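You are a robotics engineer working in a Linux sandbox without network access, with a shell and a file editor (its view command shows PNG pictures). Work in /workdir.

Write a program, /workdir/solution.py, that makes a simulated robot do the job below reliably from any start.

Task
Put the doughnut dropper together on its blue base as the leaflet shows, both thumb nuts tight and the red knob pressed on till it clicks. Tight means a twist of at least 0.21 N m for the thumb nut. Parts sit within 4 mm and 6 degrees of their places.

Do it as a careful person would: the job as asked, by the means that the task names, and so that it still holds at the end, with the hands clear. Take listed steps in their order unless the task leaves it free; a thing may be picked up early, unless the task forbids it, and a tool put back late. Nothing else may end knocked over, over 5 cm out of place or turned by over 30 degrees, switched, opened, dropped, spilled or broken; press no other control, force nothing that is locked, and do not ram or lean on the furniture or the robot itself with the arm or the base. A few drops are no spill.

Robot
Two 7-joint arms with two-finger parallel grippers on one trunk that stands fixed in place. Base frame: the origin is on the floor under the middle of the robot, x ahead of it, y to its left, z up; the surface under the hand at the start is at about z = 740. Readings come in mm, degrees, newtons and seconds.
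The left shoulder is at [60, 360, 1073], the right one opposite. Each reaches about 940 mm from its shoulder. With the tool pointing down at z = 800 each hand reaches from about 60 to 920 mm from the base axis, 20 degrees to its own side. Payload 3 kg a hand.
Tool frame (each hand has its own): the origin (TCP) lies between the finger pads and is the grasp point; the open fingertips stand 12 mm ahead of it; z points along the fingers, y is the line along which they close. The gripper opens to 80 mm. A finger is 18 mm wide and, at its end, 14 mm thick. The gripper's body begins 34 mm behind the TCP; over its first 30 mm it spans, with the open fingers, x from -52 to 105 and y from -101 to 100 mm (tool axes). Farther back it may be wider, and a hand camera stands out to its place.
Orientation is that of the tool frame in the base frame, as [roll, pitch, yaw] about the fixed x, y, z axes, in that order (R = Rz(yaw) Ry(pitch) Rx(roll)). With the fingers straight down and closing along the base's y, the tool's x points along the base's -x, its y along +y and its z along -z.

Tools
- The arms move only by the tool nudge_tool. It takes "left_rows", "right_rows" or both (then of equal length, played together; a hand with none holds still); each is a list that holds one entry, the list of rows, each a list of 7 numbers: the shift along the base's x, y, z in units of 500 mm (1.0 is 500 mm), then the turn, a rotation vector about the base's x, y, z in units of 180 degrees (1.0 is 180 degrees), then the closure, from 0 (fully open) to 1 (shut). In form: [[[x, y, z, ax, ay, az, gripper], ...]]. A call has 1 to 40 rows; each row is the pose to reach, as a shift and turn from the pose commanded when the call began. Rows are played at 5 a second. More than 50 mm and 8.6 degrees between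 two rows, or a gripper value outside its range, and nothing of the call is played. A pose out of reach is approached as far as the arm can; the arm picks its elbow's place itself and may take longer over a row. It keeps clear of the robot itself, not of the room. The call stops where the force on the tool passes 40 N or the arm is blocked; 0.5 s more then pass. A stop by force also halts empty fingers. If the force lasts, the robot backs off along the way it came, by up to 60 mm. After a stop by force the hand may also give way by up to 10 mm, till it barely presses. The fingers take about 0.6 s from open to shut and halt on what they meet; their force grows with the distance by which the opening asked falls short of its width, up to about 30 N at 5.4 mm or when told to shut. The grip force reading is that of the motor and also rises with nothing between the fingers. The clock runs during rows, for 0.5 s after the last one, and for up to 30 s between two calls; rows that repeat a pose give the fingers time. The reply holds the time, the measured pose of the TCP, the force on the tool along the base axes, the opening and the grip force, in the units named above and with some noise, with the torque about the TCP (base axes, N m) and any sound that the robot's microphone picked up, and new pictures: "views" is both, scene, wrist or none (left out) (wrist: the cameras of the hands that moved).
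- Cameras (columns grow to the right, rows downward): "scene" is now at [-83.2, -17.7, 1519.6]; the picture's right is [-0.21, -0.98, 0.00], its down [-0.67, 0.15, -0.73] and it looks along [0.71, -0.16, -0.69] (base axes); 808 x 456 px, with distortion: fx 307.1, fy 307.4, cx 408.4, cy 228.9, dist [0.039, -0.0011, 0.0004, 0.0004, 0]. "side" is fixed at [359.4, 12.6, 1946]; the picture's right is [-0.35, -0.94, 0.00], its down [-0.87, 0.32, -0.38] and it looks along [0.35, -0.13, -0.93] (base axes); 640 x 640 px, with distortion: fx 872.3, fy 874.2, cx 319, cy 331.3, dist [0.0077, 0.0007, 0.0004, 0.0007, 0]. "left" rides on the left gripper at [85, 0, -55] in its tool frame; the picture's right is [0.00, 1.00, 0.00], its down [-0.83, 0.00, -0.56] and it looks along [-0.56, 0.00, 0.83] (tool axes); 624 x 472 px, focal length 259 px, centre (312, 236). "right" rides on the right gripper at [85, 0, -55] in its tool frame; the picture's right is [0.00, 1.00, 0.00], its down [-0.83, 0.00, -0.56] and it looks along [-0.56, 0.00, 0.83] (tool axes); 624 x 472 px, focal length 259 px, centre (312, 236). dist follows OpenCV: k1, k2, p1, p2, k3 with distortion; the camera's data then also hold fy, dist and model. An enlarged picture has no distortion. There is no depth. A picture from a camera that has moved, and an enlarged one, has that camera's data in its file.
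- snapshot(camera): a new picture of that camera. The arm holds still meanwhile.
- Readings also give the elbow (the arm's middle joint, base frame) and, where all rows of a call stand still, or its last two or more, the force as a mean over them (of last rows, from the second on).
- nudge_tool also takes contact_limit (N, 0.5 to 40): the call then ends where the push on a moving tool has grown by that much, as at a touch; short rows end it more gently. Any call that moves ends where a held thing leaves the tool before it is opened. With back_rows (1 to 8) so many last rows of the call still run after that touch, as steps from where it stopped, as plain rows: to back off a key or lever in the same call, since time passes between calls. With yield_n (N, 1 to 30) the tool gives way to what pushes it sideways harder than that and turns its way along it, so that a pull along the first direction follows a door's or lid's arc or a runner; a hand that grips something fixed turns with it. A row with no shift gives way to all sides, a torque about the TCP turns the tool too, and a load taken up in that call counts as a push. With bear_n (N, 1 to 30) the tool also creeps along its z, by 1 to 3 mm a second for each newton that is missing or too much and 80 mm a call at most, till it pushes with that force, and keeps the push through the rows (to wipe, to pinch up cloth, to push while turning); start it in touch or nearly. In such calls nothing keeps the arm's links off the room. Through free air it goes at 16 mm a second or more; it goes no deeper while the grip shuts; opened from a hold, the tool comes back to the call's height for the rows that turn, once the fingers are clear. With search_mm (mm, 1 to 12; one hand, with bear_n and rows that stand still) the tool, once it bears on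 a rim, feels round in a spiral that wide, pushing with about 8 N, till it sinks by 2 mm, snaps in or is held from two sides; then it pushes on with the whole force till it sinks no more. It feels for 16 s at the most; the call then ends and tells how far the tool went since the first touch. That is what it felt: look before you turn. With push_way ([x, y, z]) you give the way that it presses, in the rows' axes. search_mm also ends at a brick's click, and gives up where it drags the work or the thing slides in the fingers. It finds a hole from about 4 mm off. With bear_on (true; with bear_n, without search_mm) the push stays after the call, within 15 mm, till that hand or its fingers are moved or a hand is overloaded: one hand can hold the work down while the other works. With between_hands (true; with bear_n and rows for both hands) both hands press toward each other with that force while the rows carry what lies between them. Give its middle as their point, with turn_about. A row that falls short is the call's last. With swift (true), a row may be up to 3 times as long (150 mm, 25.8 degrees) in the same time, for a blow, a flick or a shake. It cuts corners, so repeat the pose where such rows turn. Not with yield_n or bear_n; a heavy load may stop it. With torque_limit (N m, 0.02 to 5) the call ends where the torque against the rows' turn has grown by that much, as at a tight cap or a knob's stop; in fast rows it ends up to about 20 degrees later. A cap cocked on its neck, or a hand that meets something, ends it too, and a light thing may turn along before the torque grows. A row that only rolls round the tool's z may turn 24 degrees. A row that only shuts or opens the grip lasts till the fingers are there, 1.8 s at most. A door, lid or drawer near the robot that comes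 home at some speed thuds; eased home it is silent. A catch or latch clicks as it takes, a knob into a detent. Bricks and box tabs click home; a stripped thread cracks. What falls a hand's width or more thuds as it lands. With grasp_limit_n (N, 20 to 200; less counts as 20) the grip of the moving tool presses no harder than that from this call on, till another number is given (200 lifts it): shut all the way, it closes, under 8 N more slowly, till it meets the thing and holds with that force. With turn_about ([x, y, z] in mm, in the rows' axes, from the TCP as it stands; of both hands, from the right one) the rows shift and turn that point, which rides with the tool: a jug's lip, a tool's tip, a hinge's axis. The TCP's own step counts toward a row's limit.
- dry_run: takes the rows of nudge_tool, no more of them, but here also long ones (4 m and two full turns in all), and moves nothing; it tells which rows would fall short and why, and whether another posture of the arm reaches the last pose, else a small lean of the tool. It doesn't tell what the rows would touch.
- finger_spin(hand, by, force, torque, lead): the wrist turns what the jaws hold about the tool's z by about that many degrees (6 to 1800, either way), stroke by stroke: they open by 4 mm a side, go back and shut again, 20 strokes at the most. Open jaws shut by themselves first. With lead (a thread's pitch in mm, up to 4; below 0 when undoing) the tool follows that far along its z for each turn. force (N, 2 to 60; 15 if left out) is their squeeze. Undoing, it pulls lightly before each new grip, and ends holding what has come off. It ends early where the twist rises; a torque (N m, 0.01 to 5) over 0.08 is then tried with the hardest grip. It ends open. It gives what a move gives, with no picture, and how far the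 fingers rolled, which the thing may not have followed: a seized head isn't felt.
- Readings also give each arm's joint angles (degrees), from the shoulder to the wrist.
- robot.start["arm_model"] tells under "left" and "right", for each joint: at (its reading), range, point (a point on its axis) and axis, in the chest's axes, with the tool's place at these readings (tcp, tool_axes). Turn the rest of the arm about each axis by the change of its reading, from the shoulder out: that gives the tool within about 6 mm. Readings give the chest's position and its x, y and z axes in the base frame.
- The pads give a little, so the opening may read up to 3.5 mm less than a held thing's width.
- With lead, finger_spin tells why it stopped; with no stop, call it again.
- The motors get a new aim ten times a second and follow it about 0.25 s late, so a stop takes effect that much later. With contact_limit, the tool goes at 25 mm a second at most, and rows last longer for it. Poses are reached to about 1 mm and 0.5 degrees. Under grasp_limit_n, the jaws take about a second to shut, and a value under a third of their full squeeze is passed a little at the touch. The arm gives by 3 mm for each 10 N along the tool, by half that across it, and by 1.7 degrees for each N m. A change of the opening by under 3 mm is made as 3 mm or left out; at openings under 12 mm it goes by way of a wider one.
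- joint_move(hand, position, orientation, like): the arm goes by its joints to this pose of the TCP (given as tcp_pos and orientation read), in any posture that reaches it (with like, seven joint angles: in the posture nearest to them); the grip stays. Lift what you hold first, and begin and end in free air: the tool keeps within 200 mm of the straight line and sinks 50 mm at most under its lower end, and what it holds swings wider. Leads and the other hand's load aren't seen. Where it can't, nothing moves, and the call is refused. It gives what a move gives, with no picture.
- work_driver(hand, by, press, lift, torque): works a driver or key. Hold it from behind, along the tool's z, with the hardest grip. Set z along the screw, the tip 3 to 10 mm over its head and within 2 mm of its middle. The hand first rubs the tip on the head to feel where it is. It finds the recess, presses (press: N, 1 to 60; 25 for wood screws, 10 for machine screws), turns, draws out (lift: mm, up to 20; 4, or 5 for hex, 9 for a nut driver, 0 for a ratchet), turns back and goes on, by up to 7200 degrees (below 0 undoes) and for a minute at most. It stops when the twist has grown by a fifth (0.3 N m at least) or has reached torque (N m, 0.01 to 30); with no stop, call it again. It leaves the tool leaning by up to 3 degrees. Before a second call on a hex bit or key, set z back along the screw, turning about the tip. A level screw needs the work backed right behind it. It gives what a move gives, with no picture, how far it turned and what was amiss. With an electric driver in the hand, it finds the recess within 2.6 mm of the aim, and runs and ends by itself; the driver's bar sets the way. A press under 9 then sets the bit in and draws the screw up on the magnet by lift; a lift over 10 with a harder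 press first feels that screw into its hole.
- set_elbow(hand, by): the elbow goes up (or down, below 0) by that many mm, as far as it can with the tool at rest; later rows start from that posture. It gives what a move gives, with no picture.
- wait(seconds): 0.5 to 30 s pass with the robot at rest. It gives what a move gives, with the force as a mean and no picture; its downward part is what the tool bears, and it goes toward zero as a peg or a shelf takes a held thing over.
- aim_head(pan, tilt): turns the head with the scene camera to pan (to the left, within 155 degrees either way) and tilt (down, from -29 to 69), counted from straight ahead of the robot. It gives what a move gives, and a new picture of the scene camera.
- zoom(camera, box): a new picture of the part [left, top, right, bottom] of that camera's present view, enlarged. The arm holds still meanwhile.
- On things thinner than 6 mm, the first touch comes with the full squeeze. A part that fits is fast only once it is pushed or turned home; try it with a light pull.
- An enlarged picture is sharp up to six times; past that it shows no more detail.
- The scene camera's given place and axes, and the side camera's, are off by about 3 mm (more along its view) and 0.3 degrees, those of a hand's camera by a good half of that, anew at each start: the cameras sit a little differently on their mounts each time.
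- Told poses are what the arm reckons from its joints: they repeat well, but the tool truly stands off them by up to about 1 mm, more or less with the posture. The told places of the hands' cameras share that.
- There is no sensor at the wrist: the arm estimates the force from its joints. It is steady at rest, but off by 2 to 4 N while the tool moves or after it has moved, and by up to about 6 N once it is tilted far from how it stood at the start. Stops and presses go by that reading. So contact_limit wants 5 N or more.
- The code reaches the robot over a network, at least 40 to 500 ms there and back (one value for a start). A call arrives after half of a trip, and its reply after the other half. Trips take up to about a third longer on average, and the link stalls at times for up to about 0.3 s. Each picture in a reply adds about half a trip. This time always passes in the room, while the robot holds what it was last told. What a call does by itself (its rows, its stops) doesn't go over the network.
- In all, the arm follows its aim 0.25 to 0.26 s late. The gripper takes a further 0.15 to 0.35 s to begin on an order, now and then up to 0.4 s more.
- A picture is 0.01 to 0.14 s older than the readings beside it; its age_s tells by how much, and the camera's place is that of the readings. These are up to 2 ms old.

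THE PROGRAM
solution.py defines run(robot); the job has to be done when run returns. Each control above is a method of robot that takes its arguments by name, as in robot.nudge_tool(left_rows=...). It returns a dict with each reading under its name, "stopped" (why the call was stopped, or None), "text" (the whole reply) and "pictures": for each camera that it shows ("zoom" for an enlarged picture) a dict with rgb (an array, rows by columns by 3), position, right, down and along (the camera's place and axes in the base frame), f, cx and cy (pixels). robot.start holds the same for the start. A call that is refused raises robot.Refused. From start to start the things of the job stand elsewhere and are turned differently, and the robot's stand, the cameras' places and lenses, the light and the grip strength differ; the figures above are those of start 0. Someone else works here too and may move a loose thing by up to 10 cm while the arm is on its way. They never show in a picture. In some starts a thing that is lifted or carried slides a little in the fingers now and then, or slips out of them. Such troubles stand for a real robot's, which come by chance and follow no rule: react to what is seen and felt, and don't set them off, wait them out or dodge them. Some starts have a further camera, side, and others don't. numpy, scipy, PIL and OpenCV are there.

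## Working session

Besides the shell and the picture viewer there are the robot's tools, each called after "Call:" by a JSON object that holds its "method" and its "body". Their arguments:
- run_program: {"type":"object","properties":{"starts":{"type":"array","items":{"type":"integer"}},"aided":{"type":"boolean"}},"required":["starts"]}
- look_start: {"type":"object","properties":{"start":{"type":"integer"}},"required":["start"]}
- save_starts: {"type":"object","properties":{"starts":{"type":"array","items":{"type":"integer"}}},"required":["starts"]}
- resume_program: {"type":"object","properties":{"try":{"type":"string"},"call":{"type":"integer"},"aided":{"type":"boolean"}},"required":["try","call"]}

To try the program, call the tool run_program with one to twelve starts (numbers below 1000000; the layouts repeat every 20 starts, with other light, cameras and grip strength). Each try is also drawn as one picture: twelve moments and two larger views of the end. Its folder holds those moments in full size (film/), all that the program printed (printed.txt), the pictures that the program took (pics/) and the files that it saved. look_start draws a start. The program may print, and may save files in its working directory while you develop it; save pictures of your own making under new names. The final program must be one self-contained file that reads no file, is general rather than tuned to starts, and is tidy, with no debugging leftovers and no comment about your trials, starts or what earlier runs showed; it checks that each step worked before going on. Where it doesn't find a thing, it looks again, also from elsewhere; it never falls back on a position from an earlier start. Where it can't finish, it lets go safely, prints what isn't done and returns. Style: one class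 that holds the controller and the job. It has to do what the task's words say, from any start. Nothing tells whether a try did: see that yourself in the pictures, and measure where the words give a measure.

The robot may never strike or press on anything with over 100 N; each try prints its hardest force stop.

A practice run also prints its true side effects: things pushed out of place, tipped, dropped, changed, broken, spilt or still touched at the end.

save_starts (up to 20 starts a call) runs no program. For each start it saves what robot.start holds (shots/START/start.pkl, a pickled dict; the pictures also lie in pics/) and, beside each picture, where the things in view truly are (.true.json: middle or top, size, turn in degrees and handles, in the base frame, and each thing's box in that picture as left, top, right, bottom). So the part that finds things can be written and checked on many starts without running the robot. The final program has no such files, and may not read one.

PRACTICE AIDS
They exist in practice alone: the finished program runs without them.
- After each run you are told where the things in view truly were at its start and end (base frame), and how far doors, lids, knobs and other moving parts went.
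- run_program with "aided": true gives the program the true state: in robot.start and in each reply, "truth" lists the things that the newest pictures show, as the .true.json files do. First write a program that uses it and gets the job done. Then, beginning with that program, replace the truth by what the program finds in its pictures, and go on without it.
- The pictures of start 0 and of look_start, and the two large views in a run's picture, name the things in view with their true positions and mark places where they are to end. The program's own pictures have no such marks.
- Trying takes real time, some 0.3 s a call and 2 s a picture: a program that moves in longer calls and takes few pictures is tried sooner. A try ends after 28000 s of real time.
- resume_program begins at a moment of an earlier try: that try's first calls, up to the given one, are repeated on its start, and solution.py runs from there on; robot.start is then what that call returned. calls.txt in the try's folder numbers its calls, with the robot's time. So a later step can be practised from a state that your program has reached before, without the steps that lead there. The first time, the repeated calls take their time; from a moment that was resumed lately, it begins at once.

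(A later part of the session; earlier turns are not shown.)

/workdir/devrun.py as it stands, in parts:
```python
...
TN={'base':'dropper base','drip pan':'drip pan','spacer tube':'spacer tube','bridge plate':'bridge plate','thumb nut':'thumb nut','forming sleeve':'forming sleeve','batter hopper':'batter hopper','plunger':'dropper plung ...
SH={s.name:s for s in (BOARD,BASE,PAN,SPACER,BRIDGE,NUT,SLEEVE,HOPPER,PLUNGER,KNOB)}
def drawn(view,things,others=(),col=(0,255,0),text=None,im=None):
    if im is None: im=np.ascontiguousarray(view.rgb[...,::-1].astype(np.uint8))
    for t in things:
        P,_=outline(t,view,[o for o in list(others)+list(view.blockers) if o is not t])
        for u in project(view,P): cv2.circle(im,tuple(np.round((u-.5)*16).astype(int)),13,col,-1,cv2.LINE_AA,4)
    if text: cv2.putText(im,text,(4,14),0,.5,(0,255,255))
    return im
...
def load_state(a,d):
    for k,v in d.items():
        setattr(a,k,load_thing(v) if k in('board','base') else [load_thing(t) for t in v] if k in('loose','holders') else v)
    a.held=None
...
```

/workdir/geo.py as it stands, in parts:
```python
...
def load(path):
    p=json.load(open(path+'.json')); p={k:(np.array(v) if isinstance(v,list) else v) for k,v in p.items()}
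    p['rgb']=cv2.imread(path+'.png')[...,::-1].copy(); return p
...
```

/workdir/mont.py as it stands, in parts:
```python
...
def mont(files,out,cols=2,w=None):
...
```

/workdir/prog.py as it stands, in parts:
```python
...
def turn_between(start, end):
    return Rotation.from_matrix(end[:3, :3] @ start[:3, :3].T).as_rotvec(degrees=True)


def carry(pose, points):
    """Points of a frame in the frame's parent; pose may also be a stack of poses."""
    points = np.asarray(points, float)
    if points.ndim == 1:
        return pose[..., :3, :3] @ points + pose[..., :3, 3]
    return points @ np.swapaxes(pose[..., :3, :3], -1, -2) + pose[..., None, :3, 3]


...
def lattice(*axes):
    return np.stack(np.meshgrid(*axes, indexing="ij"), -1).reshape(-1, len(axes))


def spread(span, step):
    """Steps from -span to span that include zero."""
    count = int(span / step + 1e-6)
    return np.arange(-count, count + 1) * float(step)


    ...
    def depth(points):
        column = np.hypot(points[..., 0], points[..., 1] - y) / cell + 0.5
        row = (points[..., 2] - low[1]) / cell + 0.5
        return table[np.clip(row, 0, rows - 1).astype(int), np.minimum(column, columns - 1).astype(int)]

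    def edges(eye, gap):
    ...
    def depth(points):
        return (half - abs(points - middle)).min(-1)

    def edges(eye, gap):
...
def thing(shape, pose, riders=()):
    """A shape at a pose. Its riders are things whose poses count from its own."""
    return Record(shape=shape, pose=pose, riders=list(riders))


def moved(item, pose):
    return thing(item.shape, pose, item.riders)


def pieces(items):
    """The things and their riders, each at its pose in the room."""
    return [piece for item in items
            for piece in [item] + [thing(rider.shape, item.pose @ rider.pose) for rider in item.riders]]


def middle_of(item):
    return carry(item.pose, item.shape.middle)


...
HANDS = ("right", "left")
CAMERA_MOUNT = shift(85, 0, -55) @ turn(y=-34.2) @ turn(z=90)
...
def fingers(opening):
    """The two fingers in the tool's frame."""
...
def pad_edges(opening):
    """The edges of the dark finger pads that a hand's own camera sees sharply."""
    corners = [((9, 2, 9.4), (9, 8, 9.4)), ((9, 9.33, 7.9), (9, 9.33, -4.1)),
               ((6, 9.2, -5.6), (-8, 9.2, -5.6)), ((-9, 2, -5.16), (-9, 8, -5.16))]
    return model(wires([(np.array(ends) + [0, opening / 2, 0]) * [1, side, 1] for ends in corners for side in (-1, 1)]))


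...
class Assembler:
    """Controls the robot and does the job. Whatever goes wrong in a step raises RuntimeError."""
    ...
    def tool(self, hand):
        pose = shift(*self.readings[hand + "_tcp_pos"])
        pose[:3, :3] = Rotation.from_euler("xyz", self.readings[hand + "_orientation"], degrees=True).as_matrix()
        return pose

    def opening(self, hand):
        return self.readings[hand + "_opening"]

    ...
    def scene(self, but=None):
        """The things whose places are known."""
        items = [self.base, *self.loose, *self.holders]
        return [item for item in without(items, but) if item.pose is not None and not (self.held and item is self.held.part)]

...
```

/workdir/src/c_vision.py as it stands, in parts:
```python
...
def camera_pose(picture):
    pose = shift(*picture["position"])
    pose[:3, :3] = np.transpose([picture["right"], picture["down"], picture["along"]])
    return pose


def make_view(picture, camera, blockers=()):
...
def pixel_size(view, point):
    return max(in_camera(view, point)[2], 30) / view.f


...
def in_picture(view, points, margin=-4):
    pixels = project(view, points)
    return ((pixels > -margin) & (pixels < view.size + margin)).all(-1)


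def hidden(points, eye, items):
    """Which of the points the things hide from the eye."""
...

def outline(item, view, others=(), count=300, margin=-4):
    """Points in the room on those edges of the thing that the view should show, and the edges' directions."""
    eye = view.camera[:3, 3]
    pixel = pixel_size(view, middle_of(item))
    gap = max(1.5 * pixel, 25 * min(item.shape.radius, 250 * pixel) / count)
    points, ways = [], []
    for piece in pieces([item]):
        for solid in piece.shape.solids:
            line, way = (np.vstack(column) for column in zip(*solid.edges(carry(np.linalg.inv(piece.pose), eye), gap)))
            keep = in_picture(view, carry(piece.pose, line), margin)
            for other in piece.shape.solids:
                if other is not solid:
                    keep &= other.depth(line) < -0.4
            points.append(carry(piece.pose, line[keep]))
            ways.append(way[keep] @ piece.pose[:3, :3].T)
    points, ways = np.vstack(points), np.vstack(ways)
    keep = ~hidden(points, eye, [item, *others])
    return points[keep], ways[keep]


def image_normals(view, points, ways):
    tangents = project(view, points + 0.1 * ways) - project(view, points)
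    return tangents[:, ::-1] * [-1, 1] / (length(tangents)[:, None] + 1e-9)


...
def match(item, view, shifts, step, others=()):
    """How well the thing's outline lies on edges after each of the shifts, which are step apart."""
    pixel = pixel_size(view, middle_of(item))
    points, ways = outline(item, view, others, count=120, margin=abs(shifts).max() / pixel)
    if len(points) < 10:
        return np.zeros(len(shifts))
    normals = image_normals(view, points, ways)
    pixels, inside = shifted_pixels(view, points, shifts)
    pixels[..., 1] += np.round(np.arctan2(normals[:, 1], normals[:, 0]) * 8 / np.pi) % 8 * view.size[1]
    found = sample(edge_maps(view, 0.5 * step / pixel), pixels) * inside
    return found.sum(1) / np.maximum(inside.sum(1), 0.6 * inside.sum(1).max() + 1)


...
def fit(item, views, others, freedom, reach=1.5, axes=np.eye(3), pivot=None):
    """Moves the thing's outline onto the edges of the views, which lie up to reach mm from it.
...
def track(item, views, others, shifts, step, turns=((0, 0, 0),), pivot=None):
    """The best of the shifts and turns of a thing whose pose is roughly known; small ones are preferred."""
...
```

```bash
cd /workdir && cat devrun.py dev_solution.py build.sh mont.py; ls runs/015_start1 runs/015_start1/dbg | head -80
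```

```text
"""dev wrapper: logs calls, fits, truth; saves states for resuming"""
import sys,time,pickle,traceback,os,json
import numpy as np, cv2
import prog
from prog import *
np.set_printoptions(precision=1,suppress=True,linewidth=200)
TN={'base':'dropper base','drip pan':'drip pan','spacer tube':'spacer tube','bridge plate':'bridge plate','thumb nut':'thumb nut','forming sleeve':'forming sleeve','batter hopper':'batter hopper','plunger':'dropper plunger','knob':'plunger knob'}
SH={s.name:s for s in (BOARD,BASE,PAN,SPACER,BRIDGE,NUT,SLEEVE,HOPPER,PLUNGER,KNOB)}
def drawn(view,things,others=(),col=(0,255,0),text=None,im=None):
    if im is None: im=np.ascontiguousarray(view.rgb[...,::-1].astype(np.uint8))
    for t in things:
        P,_=outline(t,view,[o for o in list(others)+list(view.blockers) if o is not t])
        for u in project(view,P): cv2.circle(im,tuple(np.round((u-.5)*16).astype(int)),13,col,-1,cv2.LINE_AA,4)
    if text: cv2.putText(im,text,(4,14),0,.5,(0,255,255))
    return im
def dump_thing(t): return (getattr(t.shape,'name',None) or next(('H'+k for k,s in SH.items() if s.holder is t.shape),None),t.pose,[dump_thing(r) for r in t.riders],{k:v for k,v in vars(t).items() if k not in('shape','pose','riders')})
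def load_thing(d):
    t=thing(SH[d[0]] if d[0] in SH else SH[d[0][1:]].holder,d[1],[load_thing(r) for r in d[2]]); vars(t).update(d[3]); return t
def dump_state(a):
    d={}
    for k,v in vars(a).items():
        if k in('robot','held') or callable(v): continue
        if k in('board','base'): d[k]=dump_thing(v)
        elif k in('loose','holders'): d[k]=[dump_thing(t) for t in v]
        elif k=='readings': d[k]={x:y for x,y in v.items() if x not in('pictures','truth')}
        else: d[k]=v
    return d
def load_state(a,d):
    for k,v in d.items():
        setattr(a,k,load_thing(v) if k in('board','base') else [load_thing(t) for t in v] if k in('loose','holders') else v)
    a.held=None
def run(robot,resume=None,action=None):
    f=open('out.txt','w',buffering=1); os.makedirs('dbg',exist_ok=True)
    S=Record(n=0,truth={},prev={},depth=0,t0=time.time(),a=None,views=0)
    def log(*x): print(f'[{S.n}]'+' '*S.depth,*x,file=f)
    class Proxy:
        start=robot.start; Refused=robot.Refused
        def __getattr__(s,name):
            def g(**k):
                S.n+=1; r=getattr(robot,name)(**k)
                extra=[x for x in r['text'].split('\n') if not x.startswith(('left_','right_','clock','chest','head pan','right joints allow','left joints allow'))]
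                h='left' if 'left_rows' in k or k.get('hand')=='left' else 'right'
                if name not in('zoom','snapshot') and h+'_tcp_pos' in r:
                    ex=' | '.join(extra).replace('the force on the tool changed by as much as was asked','TOUCH').replace("; the commanded pose now lies on the row's line, as far along as the tool got",'')
                    log('   .',name[:11],h[0],len(k[h+'_rows'][0]) if h+'_rows' in k else '',{x:y for x,y in k.items() if 'rows' not in x and x!='hand'} or '','t',r['clock'],np.array(r[h+'_tcp_pos']),'o',r[h+'_opening'],'F',r[h+'_force'],'q',np.round(r[h+'_joint angles']).astype(int),'elb',np.round(r[h+'_elbow']).astype(int),ex)
                if r.get('truth'):
                    T={}
                    for t in r['truth']: T.setdefault(t['name'],[]).append(t)
                    S.truth=T
                    for n,ts in T.items():
                        for t in ts:
                            old=S.prev.get(n,[])
                            if old and len(old)>=len(ts) and min(np.linalg.norm(np.subtract(t['centre'],o['centre'])) for o in old)>3 and not(S.a.held and TN[S.a.held.part.shape.name]==n): log('   TRUTH moved',n,t['centre'],'yaw',t['yaw'],'tilt',t['tilt'])
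                        if len(ts)>=len(S.prev.get(n,[])): S.prev[n]=ts
                return r
            return g
    ofit=prog.fit; oview=prog.make_view
    def mview(p,c,b=()):
        v=oview(p,c,b); v.n=S.n; v.best=-1
        pickle.dump(dict(rgb=cv2.imencode('.png',p['rgb'])[1],f=p['f'],cx=p['cx'],cy=p['cy'],camera=c,truth=S.truth,state={k:x for k,x in dump_state(S.a).items() if k not in('cameras','arms')},held=S.a.held and (S.a.held.hand,S.a.held.part.shape.name,S.a.held.pose),blockers=[x.pose for x in b]),open(f'dbg/{S.n:03d}.pkl','wb'))
        return v
    def lfit(item,views,others,*a,**k):
        pose,sup=ofit(item,views,others,*a,**k); name=getattr(item.shape,'name','pads'); m=carry(pose,item.shape.middle)
        ts=S.truth.get(TN.get(name),[]); e=''
        if ts:
            t=min(ts,key=lambda t:np.linalg.norm(m-t['centre'])); e=f"err {m-t['centre']} ttilt {t['tilt']}"
        log('   fit',name,[v.n for v in views],'sup',sup and round(sup,2),m,'tilt',round(float(tilt(pose)),1),'d',m-middle_of(item),e)
        for v in views:
            if sup and sup>.3 or not hasattr(v,'im'):
                v.im=drawn(v,[moved(item,pose)],others,(0,255,0) if sup and sup>SEEN else (0,0,255),None if hasattr(v,'im') else f'{v.n} {name} {sup and round(sup,2)}',getattr(v,'im',None)); cv2.imwrite(f'dbg/{v.n:03d}.jpg',v.im)
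        return pose,sup
    prog.fit=lfit; prog.make_view=mview
    if resume:
        d=pickle.load(open(resume,'rb')); Proxy.start=dict(pickle.load(open('/workdir/shots/0/start.pkl','rb'))); S.n=d.pop('n')
    a=S.a=Assembler(Proxy())
    if resume: load_state(a,d)
    def wrap(name):
        o=getattr(a,name)
        def g(*x,**k):
            if name in('mount','survey','tighten','prepare','recover') and not a.held: pickle.dump(dict(dump_state(a),n=S.n),open(f'dbg/state{S.n:03d}.st','wb'))
            log(name,*[getattr(getattr(y,'shape',None),'name','') if not isinstance(y,str) else y for y in x[:2]],f'(real {time.time()-S.t0:.0f}s)'); S.depth+=1
            try: r=o(*x,**k)
            except RuntimeError as e:
                if not hasattr(e,'seen'): e.seen=1; log('TROUBLE',e)
                raise
            finally: S.depth-=1
            if name=='plan':
                t0,t1=r.start@r.grip.pose,r.end@r.grip.pose; ang=lambda t:(round(float(np.degrees(np.arctan2(t[1,1],t[0,1])))-90),round(float(tilt(t@DOWN))))
                log('  ->',r.hand,'final' if r.final else 'STAGE','cost',round(r.cost,2),'yaw/lean',ang(t0),ang(t1),t0[:3,3],t1[:3,3])
            if name=='follow_held': log('  -> held',(a.held.pose@a.held.grip.pose)[:3,3],turn_between(np.eye(4),a.held.pose@a.held.grip.pose))
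            if name=='calibrate': log('  ->',np.round((a.mounts[x[0]]-CAMERA_MOUNT)[:3,3],2).tolist())
            return r
        setattr(a,name,g)
    for n in 'calibrate survey measure_base mount plan take insert set_down confirm tighten follow_held press prepare recover find inspect sweep'.split():
        if hasattr(a,n): wrap(n)
    try:
        if action: action(a,log)
        else: a.run()
        log('END real',round(time.time()-S.t0))
    except Exception: log('CRASH',traceback.format_exc()); print('CRASH')
    finally: prog.fit=ofit; prog.make_view=oview
import sys; sys.path.insert(0,'/workdir')
import devrun
def run(robot): devrun.run(robot)
cd /workdir; cat src/*.py > prog.py
import sys, cv2, numpy as np
def mont(files,out,cols=2,w=None):
    ims=[cv2.imread(f) if isinstance(f,str) else f for f in files]
    if w: ims=[cv2.resize(i,(w,int(i.shape[0]*w/i.shape[1])),interpolation=cv2.INTER_AREA if w<i.shape[1] else cv2.INTER_CUBIC) for i in ims]
    H=max(i.shape[0] for i in ims); W=max(i.shape[1] for i in ims)
    rows=(len(ims)+cols-1)//cols
    M=np.zeros((rows*H,cols*W,3),np.uint8)
    for k,i in enumerate(ims):
        M[k//cols*H:k//cols*H+i.shape[0],k%cols*W:k%cols*W+i.shape[1]]=i
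        if isinstance(files[k],str): cv2.putText(M,files[k].split('/')[-1][:-4],(k%cols*W+4,k//cols*H+14),0,0.5,(0,255,0),1)
    cv2.imwrite(out,M)
if __name__=='__main__':
    mont(sys.argv[4:],sys.argv[1],int(sys.argv[2]),int(sys.argv[3]) or None)
runs/015_start1:
calls.txt
dbg
film
film.png
out.txt
pics
printed.txt
solution.py

runs/015_start1/dbg:
002.jpg
002.pkl
003.jpg
003.pkl
005.jpg
005.pkl
006.jpg
006.pkl
009.jpg
009.pkl
010.jpg
010.pkl
012.jpg
012.pkl
014.jpg
014.pkl
016.jpg
016.pkl
023.jpg
023.pkl
state000.st
state006.st
state014.st
```

```bash
cd /workdir && grep -v "fit.*\[10\]" runs/015_start1/out.txt | cut -c1-260 | head -70; cd runs/015_start1/dbg && python3 ../../../mont.py /workdir/tmp/a.png 2 624 002.jpg 003.jpg 012.jpg 014.jpg
```

```text
[0] prepare (real 0s)
[0]  calibrate right (real 0s)
[1]      . nudge_tool r 2  t 1.0 [ 521.3 -393.5 1055. ] o 80.0 F [-0.1, -0.2, 0.1] q [ -4 -14   0 136   0  57  -4] elb [  66 -360 1400] 
[3]      fit pads [2, 3] sup 0.71 [ 521.5 -393.7 1052.9] tilt 179.7 d [ 0.2 -0.2 -0.2] 
[3]    -> [0.17, 0.2, -0.2]
[3]  calibrate left (real 2s)
[4]      . nudge_tool l 2  t 2.9 [ 603.4  206.9 1064.3] o 80.0 F [0.1, 0.0, 0.1] q [ 11   3   5 116   0  61  16] elb [ 157  334 1384] 
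[6]      fit pads [5, 6] sup 0.7 [ 603.4  206.9 1062.4] tilt 180.0 d [ 0.  0. -0.] 
[6]    -> [0.01, -0.01, -0.01]
[6]  survey (real 5s)
[7]      . nudge_tool r 9  t 6.2 [ 439.9 -360.3  970.1] o 80.0 F [-0.4, -0.8, 0.7] q [ -2 -20   2 157   1  44  -1] elb [  27 -355 1398] 
[8]      . nudge_tool l 12  t 9.4 [440.  360.2 970.2] o 80.0 F [1.4, 1.2, 2.3] q [  4 -20  -4 157  -2  44   2] elb [  27  368 1398] 
[9]      fit base [9] sup 0.87 [ 777.2 -125.7  805.4] tilt 0.0 d [ 2.2 -0.7  0. ] err [15.2  2.3 -1.6] ttilt 0
[9]      fit base [9] sup 0.86 [ 776.9 -125.9  805.4] tilt 0.0 d [ 1.9 -0.9  0. ] err [14.9  2.1 -1.6] ttilt 0
[9]      fit base [9] sup 0.86 [ 777.5 -125.8  805.4] tilt 0.0 d [-2.5 -0.8  0. ] err [15.5  2.2 -1.6] ttilt 0
[9]      fit base [9] sup 0.64 [ 771.7 -125.1  805.4] tilt 0.0 d [ 1.7 -0.1  0. ] err [ 9.7  2.9 -1.6] ttilt 0
[9]      fit board [9] sup 0.88 [ 837.3 -123.4  742.1] tilt 0.0 d [4.1 2.3 0. ] 
[9]      fit board [9] sup 0.49 [ 833.9 -121.5  742. ] tilt 0.0 d [ 0.7 -2.8  0. ] 
[9]      fit board [9] sup 0.59 [ 832.6 -107.2  742. ] tilt 0.0 d [-0.6 -2.5  0. ] 
[10]  measure_base (real 94s)
[11]      . nudge_tool r 15  t 50.2 [ 730.1 -153.1  956.6] o 80.0 F [0.0, -0.2, 1.1] q [ 9 34 10 88 -7 59 -9] elb [ 297 -308 1291] 
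[13]      . nudge_tool r 16  t 54.7 [ 806.2 -174.2  956.9] o 80.0 F [-1.0, -0.9, 0.4] q [  1  51  22  60 -19  72 -98] elb [ 353 -323 1212] 
[14]      fit base [12, 14] sup 0.74 [ 762.4 -127.8  812.1] tilt 0.0 d [ 0.  -0.1  0.6] err [0.4 0.2 5.1] ttilt 0
[14] mount drip pan (real 115s)
[14]  take drip pan drip pan (real 115s)
[14]   plan drip pan drip pan (real 115s)
[14]     -> right final cost 0.46 yaw/lean (-255, 12) (61, 12) [670.8 154.  775.6] [ 727.3 -108.   790.6]
[15]      . nudge_tool r 17  t 61.0 [657.5 151.1 839.8] o 80.0 F [-0.6, -1.3, 0.5] q [ 29  56  18  72 -27  46 -50] elb [ 315 -189 1184] 
[16]      fit drip pan [16] sup 0.74 [709.6 161.6 766.3] tilt 0.0 d [-0.1  0.1 -0.5] err [ 0.6 -0.4  2.3] ttilt 0
[16]   plan drip pan drip pan (real 122s)
[16]     -> right final cost 0.45 yaw/lean (-255, 12) (61, 12) [670.7 151.1 775.2] [ 727.3 -108.   790.6]
[17]      . nudge_tool r 5  t 64.3 [665.9 149.7 799.5] o 23.0 F [0.8, -0.2, 0.3] q [ 30  61  16  68 -28  43 -50] elb [ 322 -184 1156] 
[18]      . nudge_tool r 1 {'contact_limit': 7} t 65.2 [666.  149.7 799.8] o 23.0 F [0.8, -0.7, 1.6] q [ 30  61  16  68 -28  44 -50] elb [ 322 -183 1155] 
[19]      . nudge_tool r 6 {'contact_limit': 7} t 67.1 [669.8 151.2 775.4] o 23.0 F [0.6, -0.2, 1.1] q [ 30  65  16  64 -28  44 -50] elb [ 325 -178 1132] 
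[20]      . nudge_tool r 2  t 68.8 [671.1 151.6 778.8] o 3.0 F [-0.2, -1.0, 5.4] q [ 30  65  16  64 -28  43 -50] elb [ 325 -179 1135] 
[21]      . nudge_tool r 4  t 70.3 [670.8 150.7 819.3] o 2.5 F [0.0, -1.4, -0.3] q [ 30  60  17  66 -27  46 -51] elb [ 321 -184 1160] 
[21]  insert drip pan  (real 133s)
[22]      . nudge_tool r 16  t 74.3 [ 726.1 -106.5  834.8] o 2.0 F [0.7, -1.1, 0.6] q [ 18  43   5  93 -22  38 -22] elb [ 320 -270 1249] 
[22]   follow_held (real 138s)
[23]       fit drip pan [23] sup 0.38 [ 761.2 -127.5  822.2] tilt 6.3 d [-0.5  0.5  0.3] err [ 0.2 -1.5  9.2] ttilt 6
[23]    TROUBLE it doesn't sit in the fingers as it was taken
[23] CRASH Traceback (most recent call last):
  File "/workdir/devrun.py", line 98, in run
    else: a.run()
          ~~~~~^^
  File "/workdir/prog.py", line 1300, in run
    self.persist(step.shape.name, lambda: self.mount(step))
    ~~~~~~~~~~~~^^^^^^^^^^^^^^^^^^^^^^^^^^^^^^^^^^^^^^^^^^^
  File "/workdir/prog.py", line 1289, in persist
    return action()
  File "/workdir/prog.py", line 1300, in <lambda>
    self.persist(step.shape.name, lambda: self.mount(step))
                                          ~~~~~~~~~~^^^^^^
  File "/workdir/devrun.py", line 82, in g
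    try: r=o(*x,**k)
           ~^^^^^^^^
  File "/workdir/prog.py", line 1271, in mount
    self.insert(step, plan.end)
    ~~~~~~~~~~~^^^^^^^^^^^^^^^^
  File "/workdir/devrun.py", line 82, in g
    try: r=o(*x,**k)
           ~^^^^^^^^
  File "/workdir/prog.py", line 1203, in insert
    self.line_up(step)
    ~~~~~~~~~~~~^^^^^^
  File "/workdir/prog.py", line 1184, in line_up
    self.follow_held()
    ~~~~~~~~~~~~~~~~^^
  File "/workdir/devrun.py", line 82, in g
    try: r=o(*x,**k)
```

View /workdir/tmp/a.png

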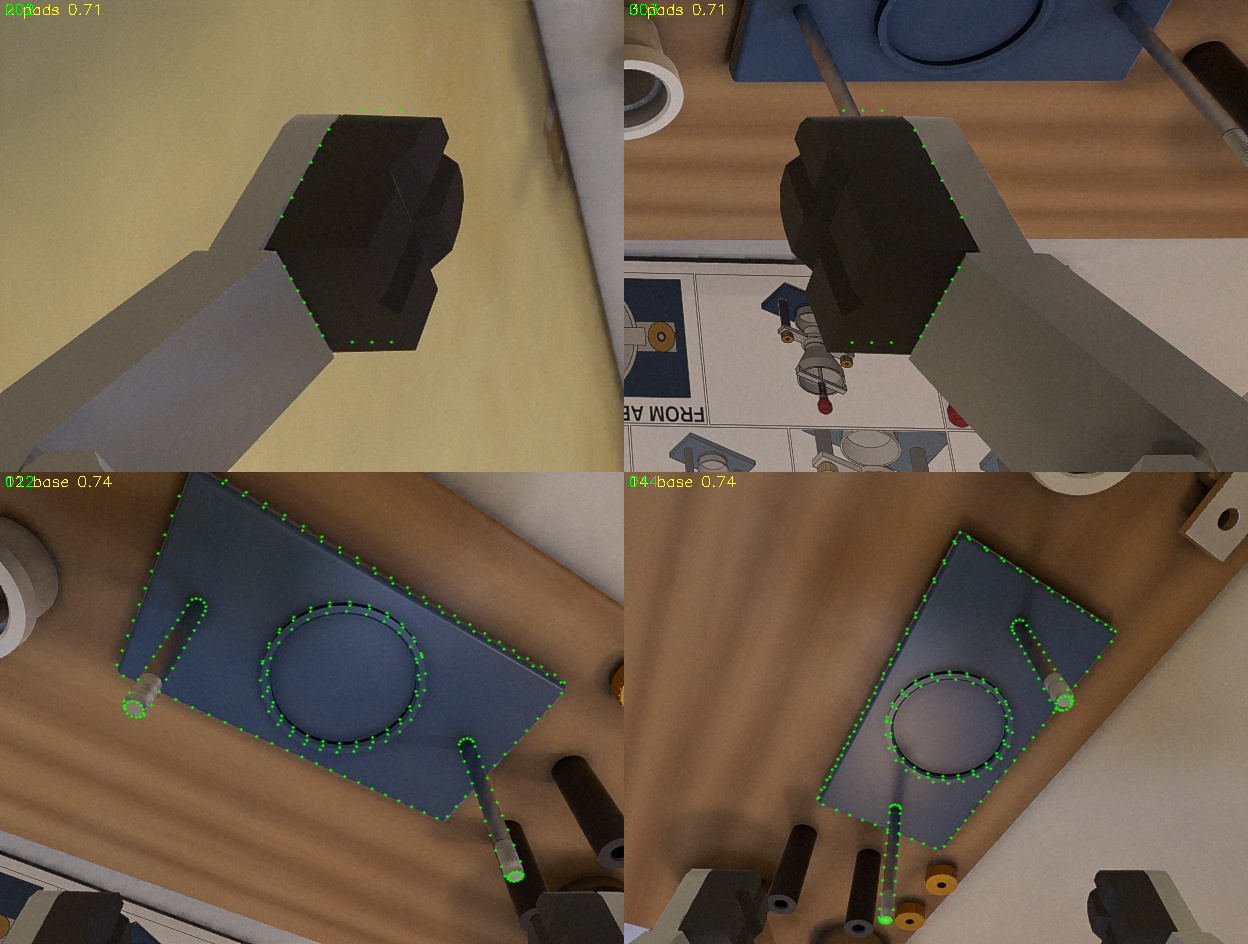

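View /workdir/runs/015_start1/dbg/010.jpg

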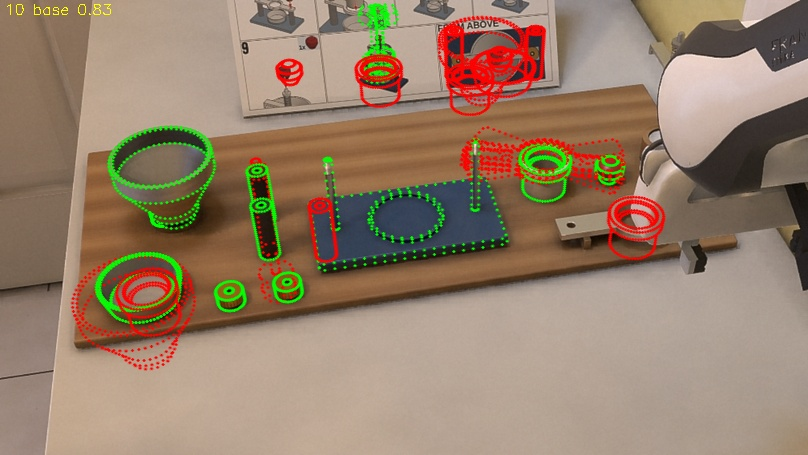

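```bash
cd /workdir && python3 - <<'E'
import re
p='src/c_vision.py'; s=open(p).read()
old=s[s.index('def outline('):s.index('def image_normals')]
new='''def outline(item, view, others=(), count=400, margin=-4):
    """Points in the room on those edges of the thing that the view should show, and the edges' directions."""
    eye = view.camera[:3, 3]
    gap = 2 * pixel_size(view, middle_of(item))
    points, ways = [], []
    for piece in pieces([item]):
        for solid in piece.shape.solids:
            line, way = (np.vstack(column) for column in zip(*solid.edges(carry(np.linalg.inv(piece.pose), eye), gap)))
            keep = in_picture(view, carry(piece.pose, line), margin)
            for other in piece.shape.solids:
                if other is not solid:
                    keep &= other.depth(line) < -0.4
            points.append(carry(piece.pose, line[keep]))
            ways.append(way[keep] @ piece.pose[:3, :3].T)
    stride = 1 + sum(map(len, points)) // count
    points, ways = np.vstack(points)[::stride], np.vstack(ways)[::stride]
    keep = ~hidden(points, eye, [item, *others])
    return points[keep], ways[keep]


'''
s=s.replace(old,new).replace("others, count=120, margin","others, count=180, margin")
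open(p,'w').write(s)
E
bash build.sh
cat > off.py <<'E'
"""offline helpers"""
import pickle,time,sys,glob
import numpy as np, cv2
import prog, devrun
from prog import *
from devrun import drawn,load_state,load_thing,SH,TN
from mont import mont
class Fake:
    start=pickle.load(open('/workdir/shots/0/start.pkl','rb'))
    class Refused(Exception): pass
def ld(run,n):
    d=pickle.load(open(glob.glob(f'/workdir/runs/{run}*/dbg/{n:03d}.pkl')[0],'rb'))
    a=Assembler(Fake()); load_state(a,d['state'])
    v=make_view(dict(rgb=cv2.imdecode(d['rgb'],1),f=d['f'],cx=d['cx'],cy=d['cy']),d['camera'])
    v.truth=d['truth']; v.a=a; v.d=d; v.hand=None
    for h in HANDS:
        if d['blockers'] and np.allclose(d['blockers'][0],a.tool(h)): v.blockers=[thing(fingers(a.opening(h)),a.tool(h))]; v.hand=h
    return v
def show(ims,cols=2,w=None,out='/workdir/tmp/a.png'): mont(ims,out,cols,w)
E
cat > t5.py <<'E'
from off import *
ims=[];M={}
for ns in ((2,3),(5,6)):
    views=[ld('015',n) for n in ns]; a=views[0].a; hand=views[0].hand
    for v in views: v.blockers=[]
    pads=thing(pad_edges(80),a.tool(hand)); axes,eye=pads.pose[:3,:3],views[0].camera[:3,3]
    t=time.time()
    guess = track(pads, views, [], lattice(*[spread(4.2, 0.7)] * 3) @ axes.T, 0.7)
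    pose, support = fit(guess, views, [], [1.5] * 3 + [0.12] * 3, reach=1, axes=axes, pivot=eye)
    m=np.linalg.inv(pose) @ pads.pose @ CAMERA_MOUNT; M[hand]=(m,a)
    print(hand,(guess.pose-pads.pose)[:3,3],support,np.round((m-CAMERA_MOUNT)[:3,3],2).tolist(),np.round(turn_between(CAMERA_MOUNT,m),2).tolist(),time.time()-t)
    ims+=[drawn(v,[moved(pads,pose)]) for v in views]
views=[ld('015',n) for n in (12,14)]; a=views[0].a
for v in views: v.camera=v.camera@np.linalg.inv(v.a.mounts['right'])@M['right'][0]
t=time.time()
shifts = lattice(spread(24, 2), spread(24, 2), spread(12, 2))
guess = track(a.base, views, a.scene(a.base), shifts, 2, [(0, 0, x) for x in spread(3, 1.5)])
pose, support = fit(guess, views, a.scene(a.base), [5, 5, 5, 0, 0, 3], reach=2)
print(support,pose[:3,3],views[0].truth['dropper base'],time.time()-t)
show(ims[:2]+[drawn(v,[moved(a.base,pose)]) for v in views],2)
E
python3 t5.py
```

```text
right [0.7 0.  0. ] 0.7148346900939941 [0.21, 0.2, -0.19] [0.0, -0.01, -0.01] 0.08352303504943848
left [0.7 0.  0. ] 0.705892026424408 [0.03, 0.01, 0.01] [0.02, -0.01, -0.01] 0.07995438575744629
0.8004663586616516 [ 762.5 -127.8  754.9] [{'name': 'dropper base', 'centre': [762.0, -128.0, 807.0], 'size': [210.0, 110.0, 111.0], 'yaw': -89.0, 'tilt': 0, 'foot_top_z': [752.0, 863.0]}] 0.944807767868042
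```

View /workdir/tmp/a.png

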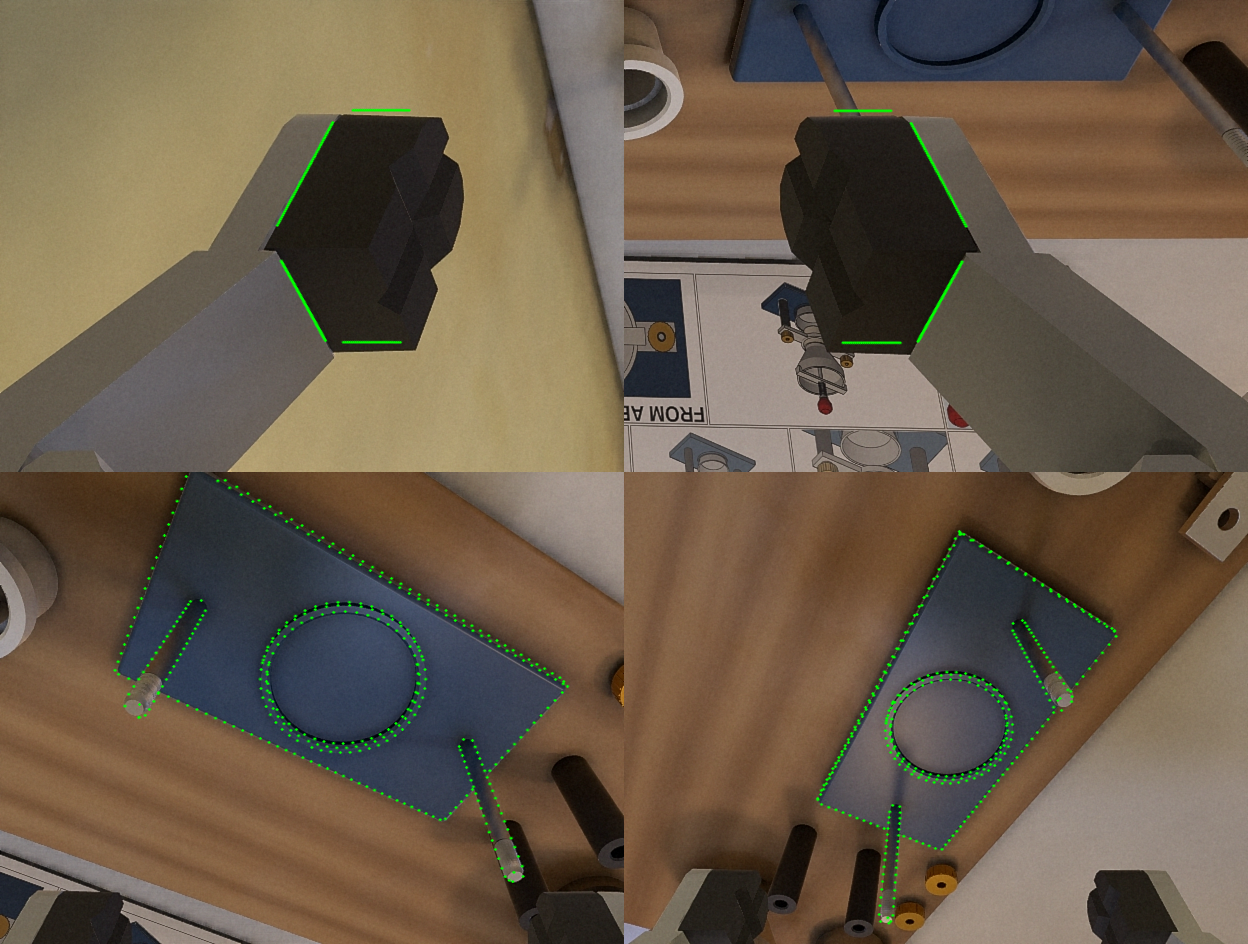

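```bash
cd /workdir && cat > t6.py <<'E'
from off import *
np.set_printoptions(precision=2)
for s in range(0,20,2):
    st=pickle.load(open(f'shots/{s}/start.pkl','rb')); Fake.start=st; a=Assembler(Fake())
    for h in HANDS:
        p=st['pictures'][h]; m=np.linalg.inv(a.tool(h))@camera_pose(p)
        print(s,h[0],m[:3,3],turn_between(CAMERA_MOUNT,m),p['f'],p['cx'],p['cy'],p['rgb'].shape,[k for k in p if k not in('rgb','position','right','down','along','f','cx','cy')],a.opening(h))
E
python3 t6.py; cat m4.py | head -60
```

```text
0 r [ 84.2   0.5 -55.1] [ 0.01  0.   -0.  ] 259.1 312.0 236.0 (472, 624, 3) ['age_s'] 80.0
0 l [ 85.     0.5  -54.95] [ 0.02  0.01 -0.03] 259.1 312.0 236.0 (472, 624, 3) ['age_s'] 80.0
2 r [ 85.9    0.25 -54.9 ] [ 0.02  0.   -0.  ] 259.1 312.0 236.0 (472, 624, 3) ['age_s'] 80.1
2 l [ 85.2    0.   -54.55] [ 0.01  0.01 -0.03] 259.1 312.0 236.0 (472, 624, 3) ['age_s'] 80.1
4 r [ 84.5  -0.3 -54.9] [-0.04 -0.07  0.  ] 259.1 312.0 236.0 (472, 624, 3) ['age_s'] 79.9
4 l [ 85.1    0.05 -54.3 ] [ 0.01 -0.   -0.  ] 259.1 312.0 236.0 (472, 624, 3) ['age_s'] 79.9
6 r [ 84.1  -0.3 -54.7] [ 0.    0.08 -0.03] 259.1 312.0 236.0 (472, 624, 3) ['age_s'] 79.9
6 l [ 84.8   0.  -55.1] [ 0.01  0.04 -0.02] 259.1 312.0 236.0 (472, 624, 3) ['age_s'] 79.9
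8 r [ 84.7    0.3  -54.85] [-0.08 -0.1  -0.  ] 259.1 312.0 236.0 (472, 624, 3) ['age_s'] 80.0
8 l [ 84.9   0.3 -54.9] [-0.03 -0.05  0.02] 259.1 312.0 236.0 (472, 624, 3) ['age_s'] 80.0
10 r [ 85.7   -0.45 -55.15] [-0.01 -0.03 -0.06] 259.1 312.0 236.0 (472, 624, 3) ['age_s'] 80.1
10 l [ 85.2   -0.15 -54.7 ] [-0.02 -0.05  0.  ] 259.1 312.0 236.0 (472, 624, 3) ['age_s'] 80.1
12 r [ 84.7  -0.4 -54.8] [-0.05  0.07  0.05] 259.1 312.0 236.0 (472, 624, 3) ['age_s'] 80.0
12 l [ 84.8  -0.4 -54.9] [-0.06  0.03  0.05] 259.1 312.0 236.0 (472, 624, 3) ['age_s'] 80.0
14 r [ 84.3  -0.1 -55. ] [ 0.   -0.13 -0.12] 259.1 312.0 236.0 (472, 624, 3) ['age_s'] 80.0
14 l [ 84.6   -0.2  -54.85] [-0.02 -0.06 -0.1 ] 259.1 312.0 236.0 (472, 624, 3) ['age_s'] 80.0
16 r [ 84.4  -0.9 -55.1] [ 0.01  0.03 -0.02] 259.1 312.0 236.0 (472, 624, 3) ['age_s'] 80.1
16 l [ 84.5  -0.3 -54.7] [-0.03  0.02 -0.02] 259.1 312.0 236.0 (472, 624, 3) ['age_s'] 80.1
18 r [ 85.9   0.5 -54.7] [-0.07  0.14 -0.1 ] 259.1 312.0 236.0 (472, 624, 3) ['age_s'] 80.2
18 l [ 85.6   -0.05 -54.7 ] [-0.02  0.07 -0.06] 259.1 312.0 236.0 (472, 624, 3) ['age_s'] 80.2
from m3 import *
def pad(q):
    zt,ys,ys2,zb,zf,yb=q; out=[]
    for s in (1,-1):
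        out+=[seg([9,s*42,zt],[9,s*48,zt],6),seg([9,s*ys,zt-1.5],[9,s*ys2,zb+1.5],12),seg([6,s*yb,zb],[-8,s*yb,zb],10),seg([-9,s*42,zf],[-9,s*48,zf],6)]
    return cat(*out)
def toolview(v):
    v=dict(v); v['position']=np.array([85.,0,-55]); v['right'],v['down'],v['along']=MOUNT; v['tcp']=(np.zeros(3),np.eye(3)); return v
if __name__=='__main__':
    cal=pickle.load(open('tmp/cal.pkl','rb'))
    L=pickle.load(open('runs/006_start5/log.pkl','rb'))
    v=corrected(toolview(L[3]),cal[5,'cam'][:6])
    def bp(u,x):
        d=v['along']+(u[0]-v['cx'])/v['f']*v['right']+(u[1]-v['cy'])/v['f']*v['down']; return v['position']+d*(x-v['position'][0])/d[0]
    for u,x in (((239,92),9),((173,92),9),((283,178),9),((242,245),-9),((188,244),-9),((270,92),9),((321,179),9),((497,303),10.5)): print(u,bp(u,x))
    V=[];C=[]
    for st in (0,5,14):
        L=pickle.load(open(f'runs/006_start{st}/log.pkl','rb'))
        for k in (2,3): V.append(corrected(toolview(L[k]),cal[st,'cam'][:6]))
    q=bundle(V,lambda x,i:(V[i],*pad(x)),[9.3,49.35,49.35,-5.6,-5.3,49],reaches=(8,6,4,3)); print(q)
    mont([draw(v,pad(q)[0]) for v in V[:4]],'tmp/a.png',2)
    pr=lambda x:np.r_[x[:3]/1.5,x[3:6]/.12]
    for st in (0,5,14):
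        L=pickle.load(open(f'runs/006_start{st}/log.pkl','rb'))
        W=[toolview(L[k]) for k in (2,3)]
        c=bundle(W,lambda x,i:(corrected(W[i],x),*pad(q)),np.zeros(6),reaches=(14,10,6,4,3),prior=pr); print(st,c,cal[st,'cam'][:6])
    cs=[]
    for i in range(20):
        s=pickle.load(open(f'shots/{i}/start.pkl','rb'))
        for h in ('right','left'):
            W=[toolview(s['pictures'][h])]
            cs.append(bundle(W,lambda x,i:(corrected(W[i],x),*pad(q)),np.zeros(6),reaches=(7,5,3,2),prior=pr,verbose=False))
    cs=np.array(cs); print(cs[[0,10,28]]); print(cs[::2].mean(0),cs[1::2].mean(0),cs.std(0),abs(cs).max(0))
```

```bash
cd /workdir && cat > t7.py <<'E'
from off import *
np.set_printoptions(precision=2)
ims=[]
for ns in ((2,3),(5,6)):
    views=[ld('015',n) for n in ns]; a=views[0].a; hand=views[0].hand
    for v in views: v.blockers=[]
    pads=thing(pad_edges(80),a.tool(hand)); axes,eye=pads.pose[:3,:3],views[0].camera[:3,3]
    print(views[0].f,views[0].centre,views[0].size,views[0].grain, np.linalg.inv(pads.pose)@views[0].camera)
    shifts=lattice(*[spread(4.2, 0.7)] * 3)
    sc=np.mean([match(pads,v,shifts@axes.T,0.7) for v in views],0)
    for k in np.argsort(-sc)[:6]: print(shifts[k],sc[k])
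    ims+=[drawn(v,[pads]) for v in views]
show(ims,2)
E
python3 t7.py
```

```text
926.6 [ 816.2 -146.6] [624 472] 1.1570311784744263 [[  0.    -0.83  -0.56  84.91]
 [  1.     0.     0.    -0.07]
 [  0.    -0.56   0.83 -55.15]
 [  0.     0.     0.     1.  ]]
[-0.7  0.   0. ] 0.4716876040222824
[-1.4  0.   0. ] 0.4228344373805548
[0. 0. 0.] 0.40497282499908116
[ 0.  -0.7 -0.7] 0.39083738224480746
[ 0.   0.  -0.7] 0.3883241222750756
[-1.4 -0.7  0. ] 0.3818436079127814
926.6 [ 816.2 -146.6] [624 472] 1.5476611852645874 [[  0.    -0.83  -0.56  84.94]
 [  1.     0.     0.    -0.08]
 [  0.    -0.56   0.83 -55.11]
 [  0.     0.     0.     1.  ]]
[-0.7  0.   0. ] 0.46037963128858994
[0. 0. 0.] 0.452769043625042
[ 0.   0.  -0.7] 0.4039403033512895
[-1.4  0.   0. ] 0.4039146259266843
[-0.7 -0.7 -0.7] 0.3813702778149677
[-0.7  0.7 -0.7] 0.37413646328833794
```

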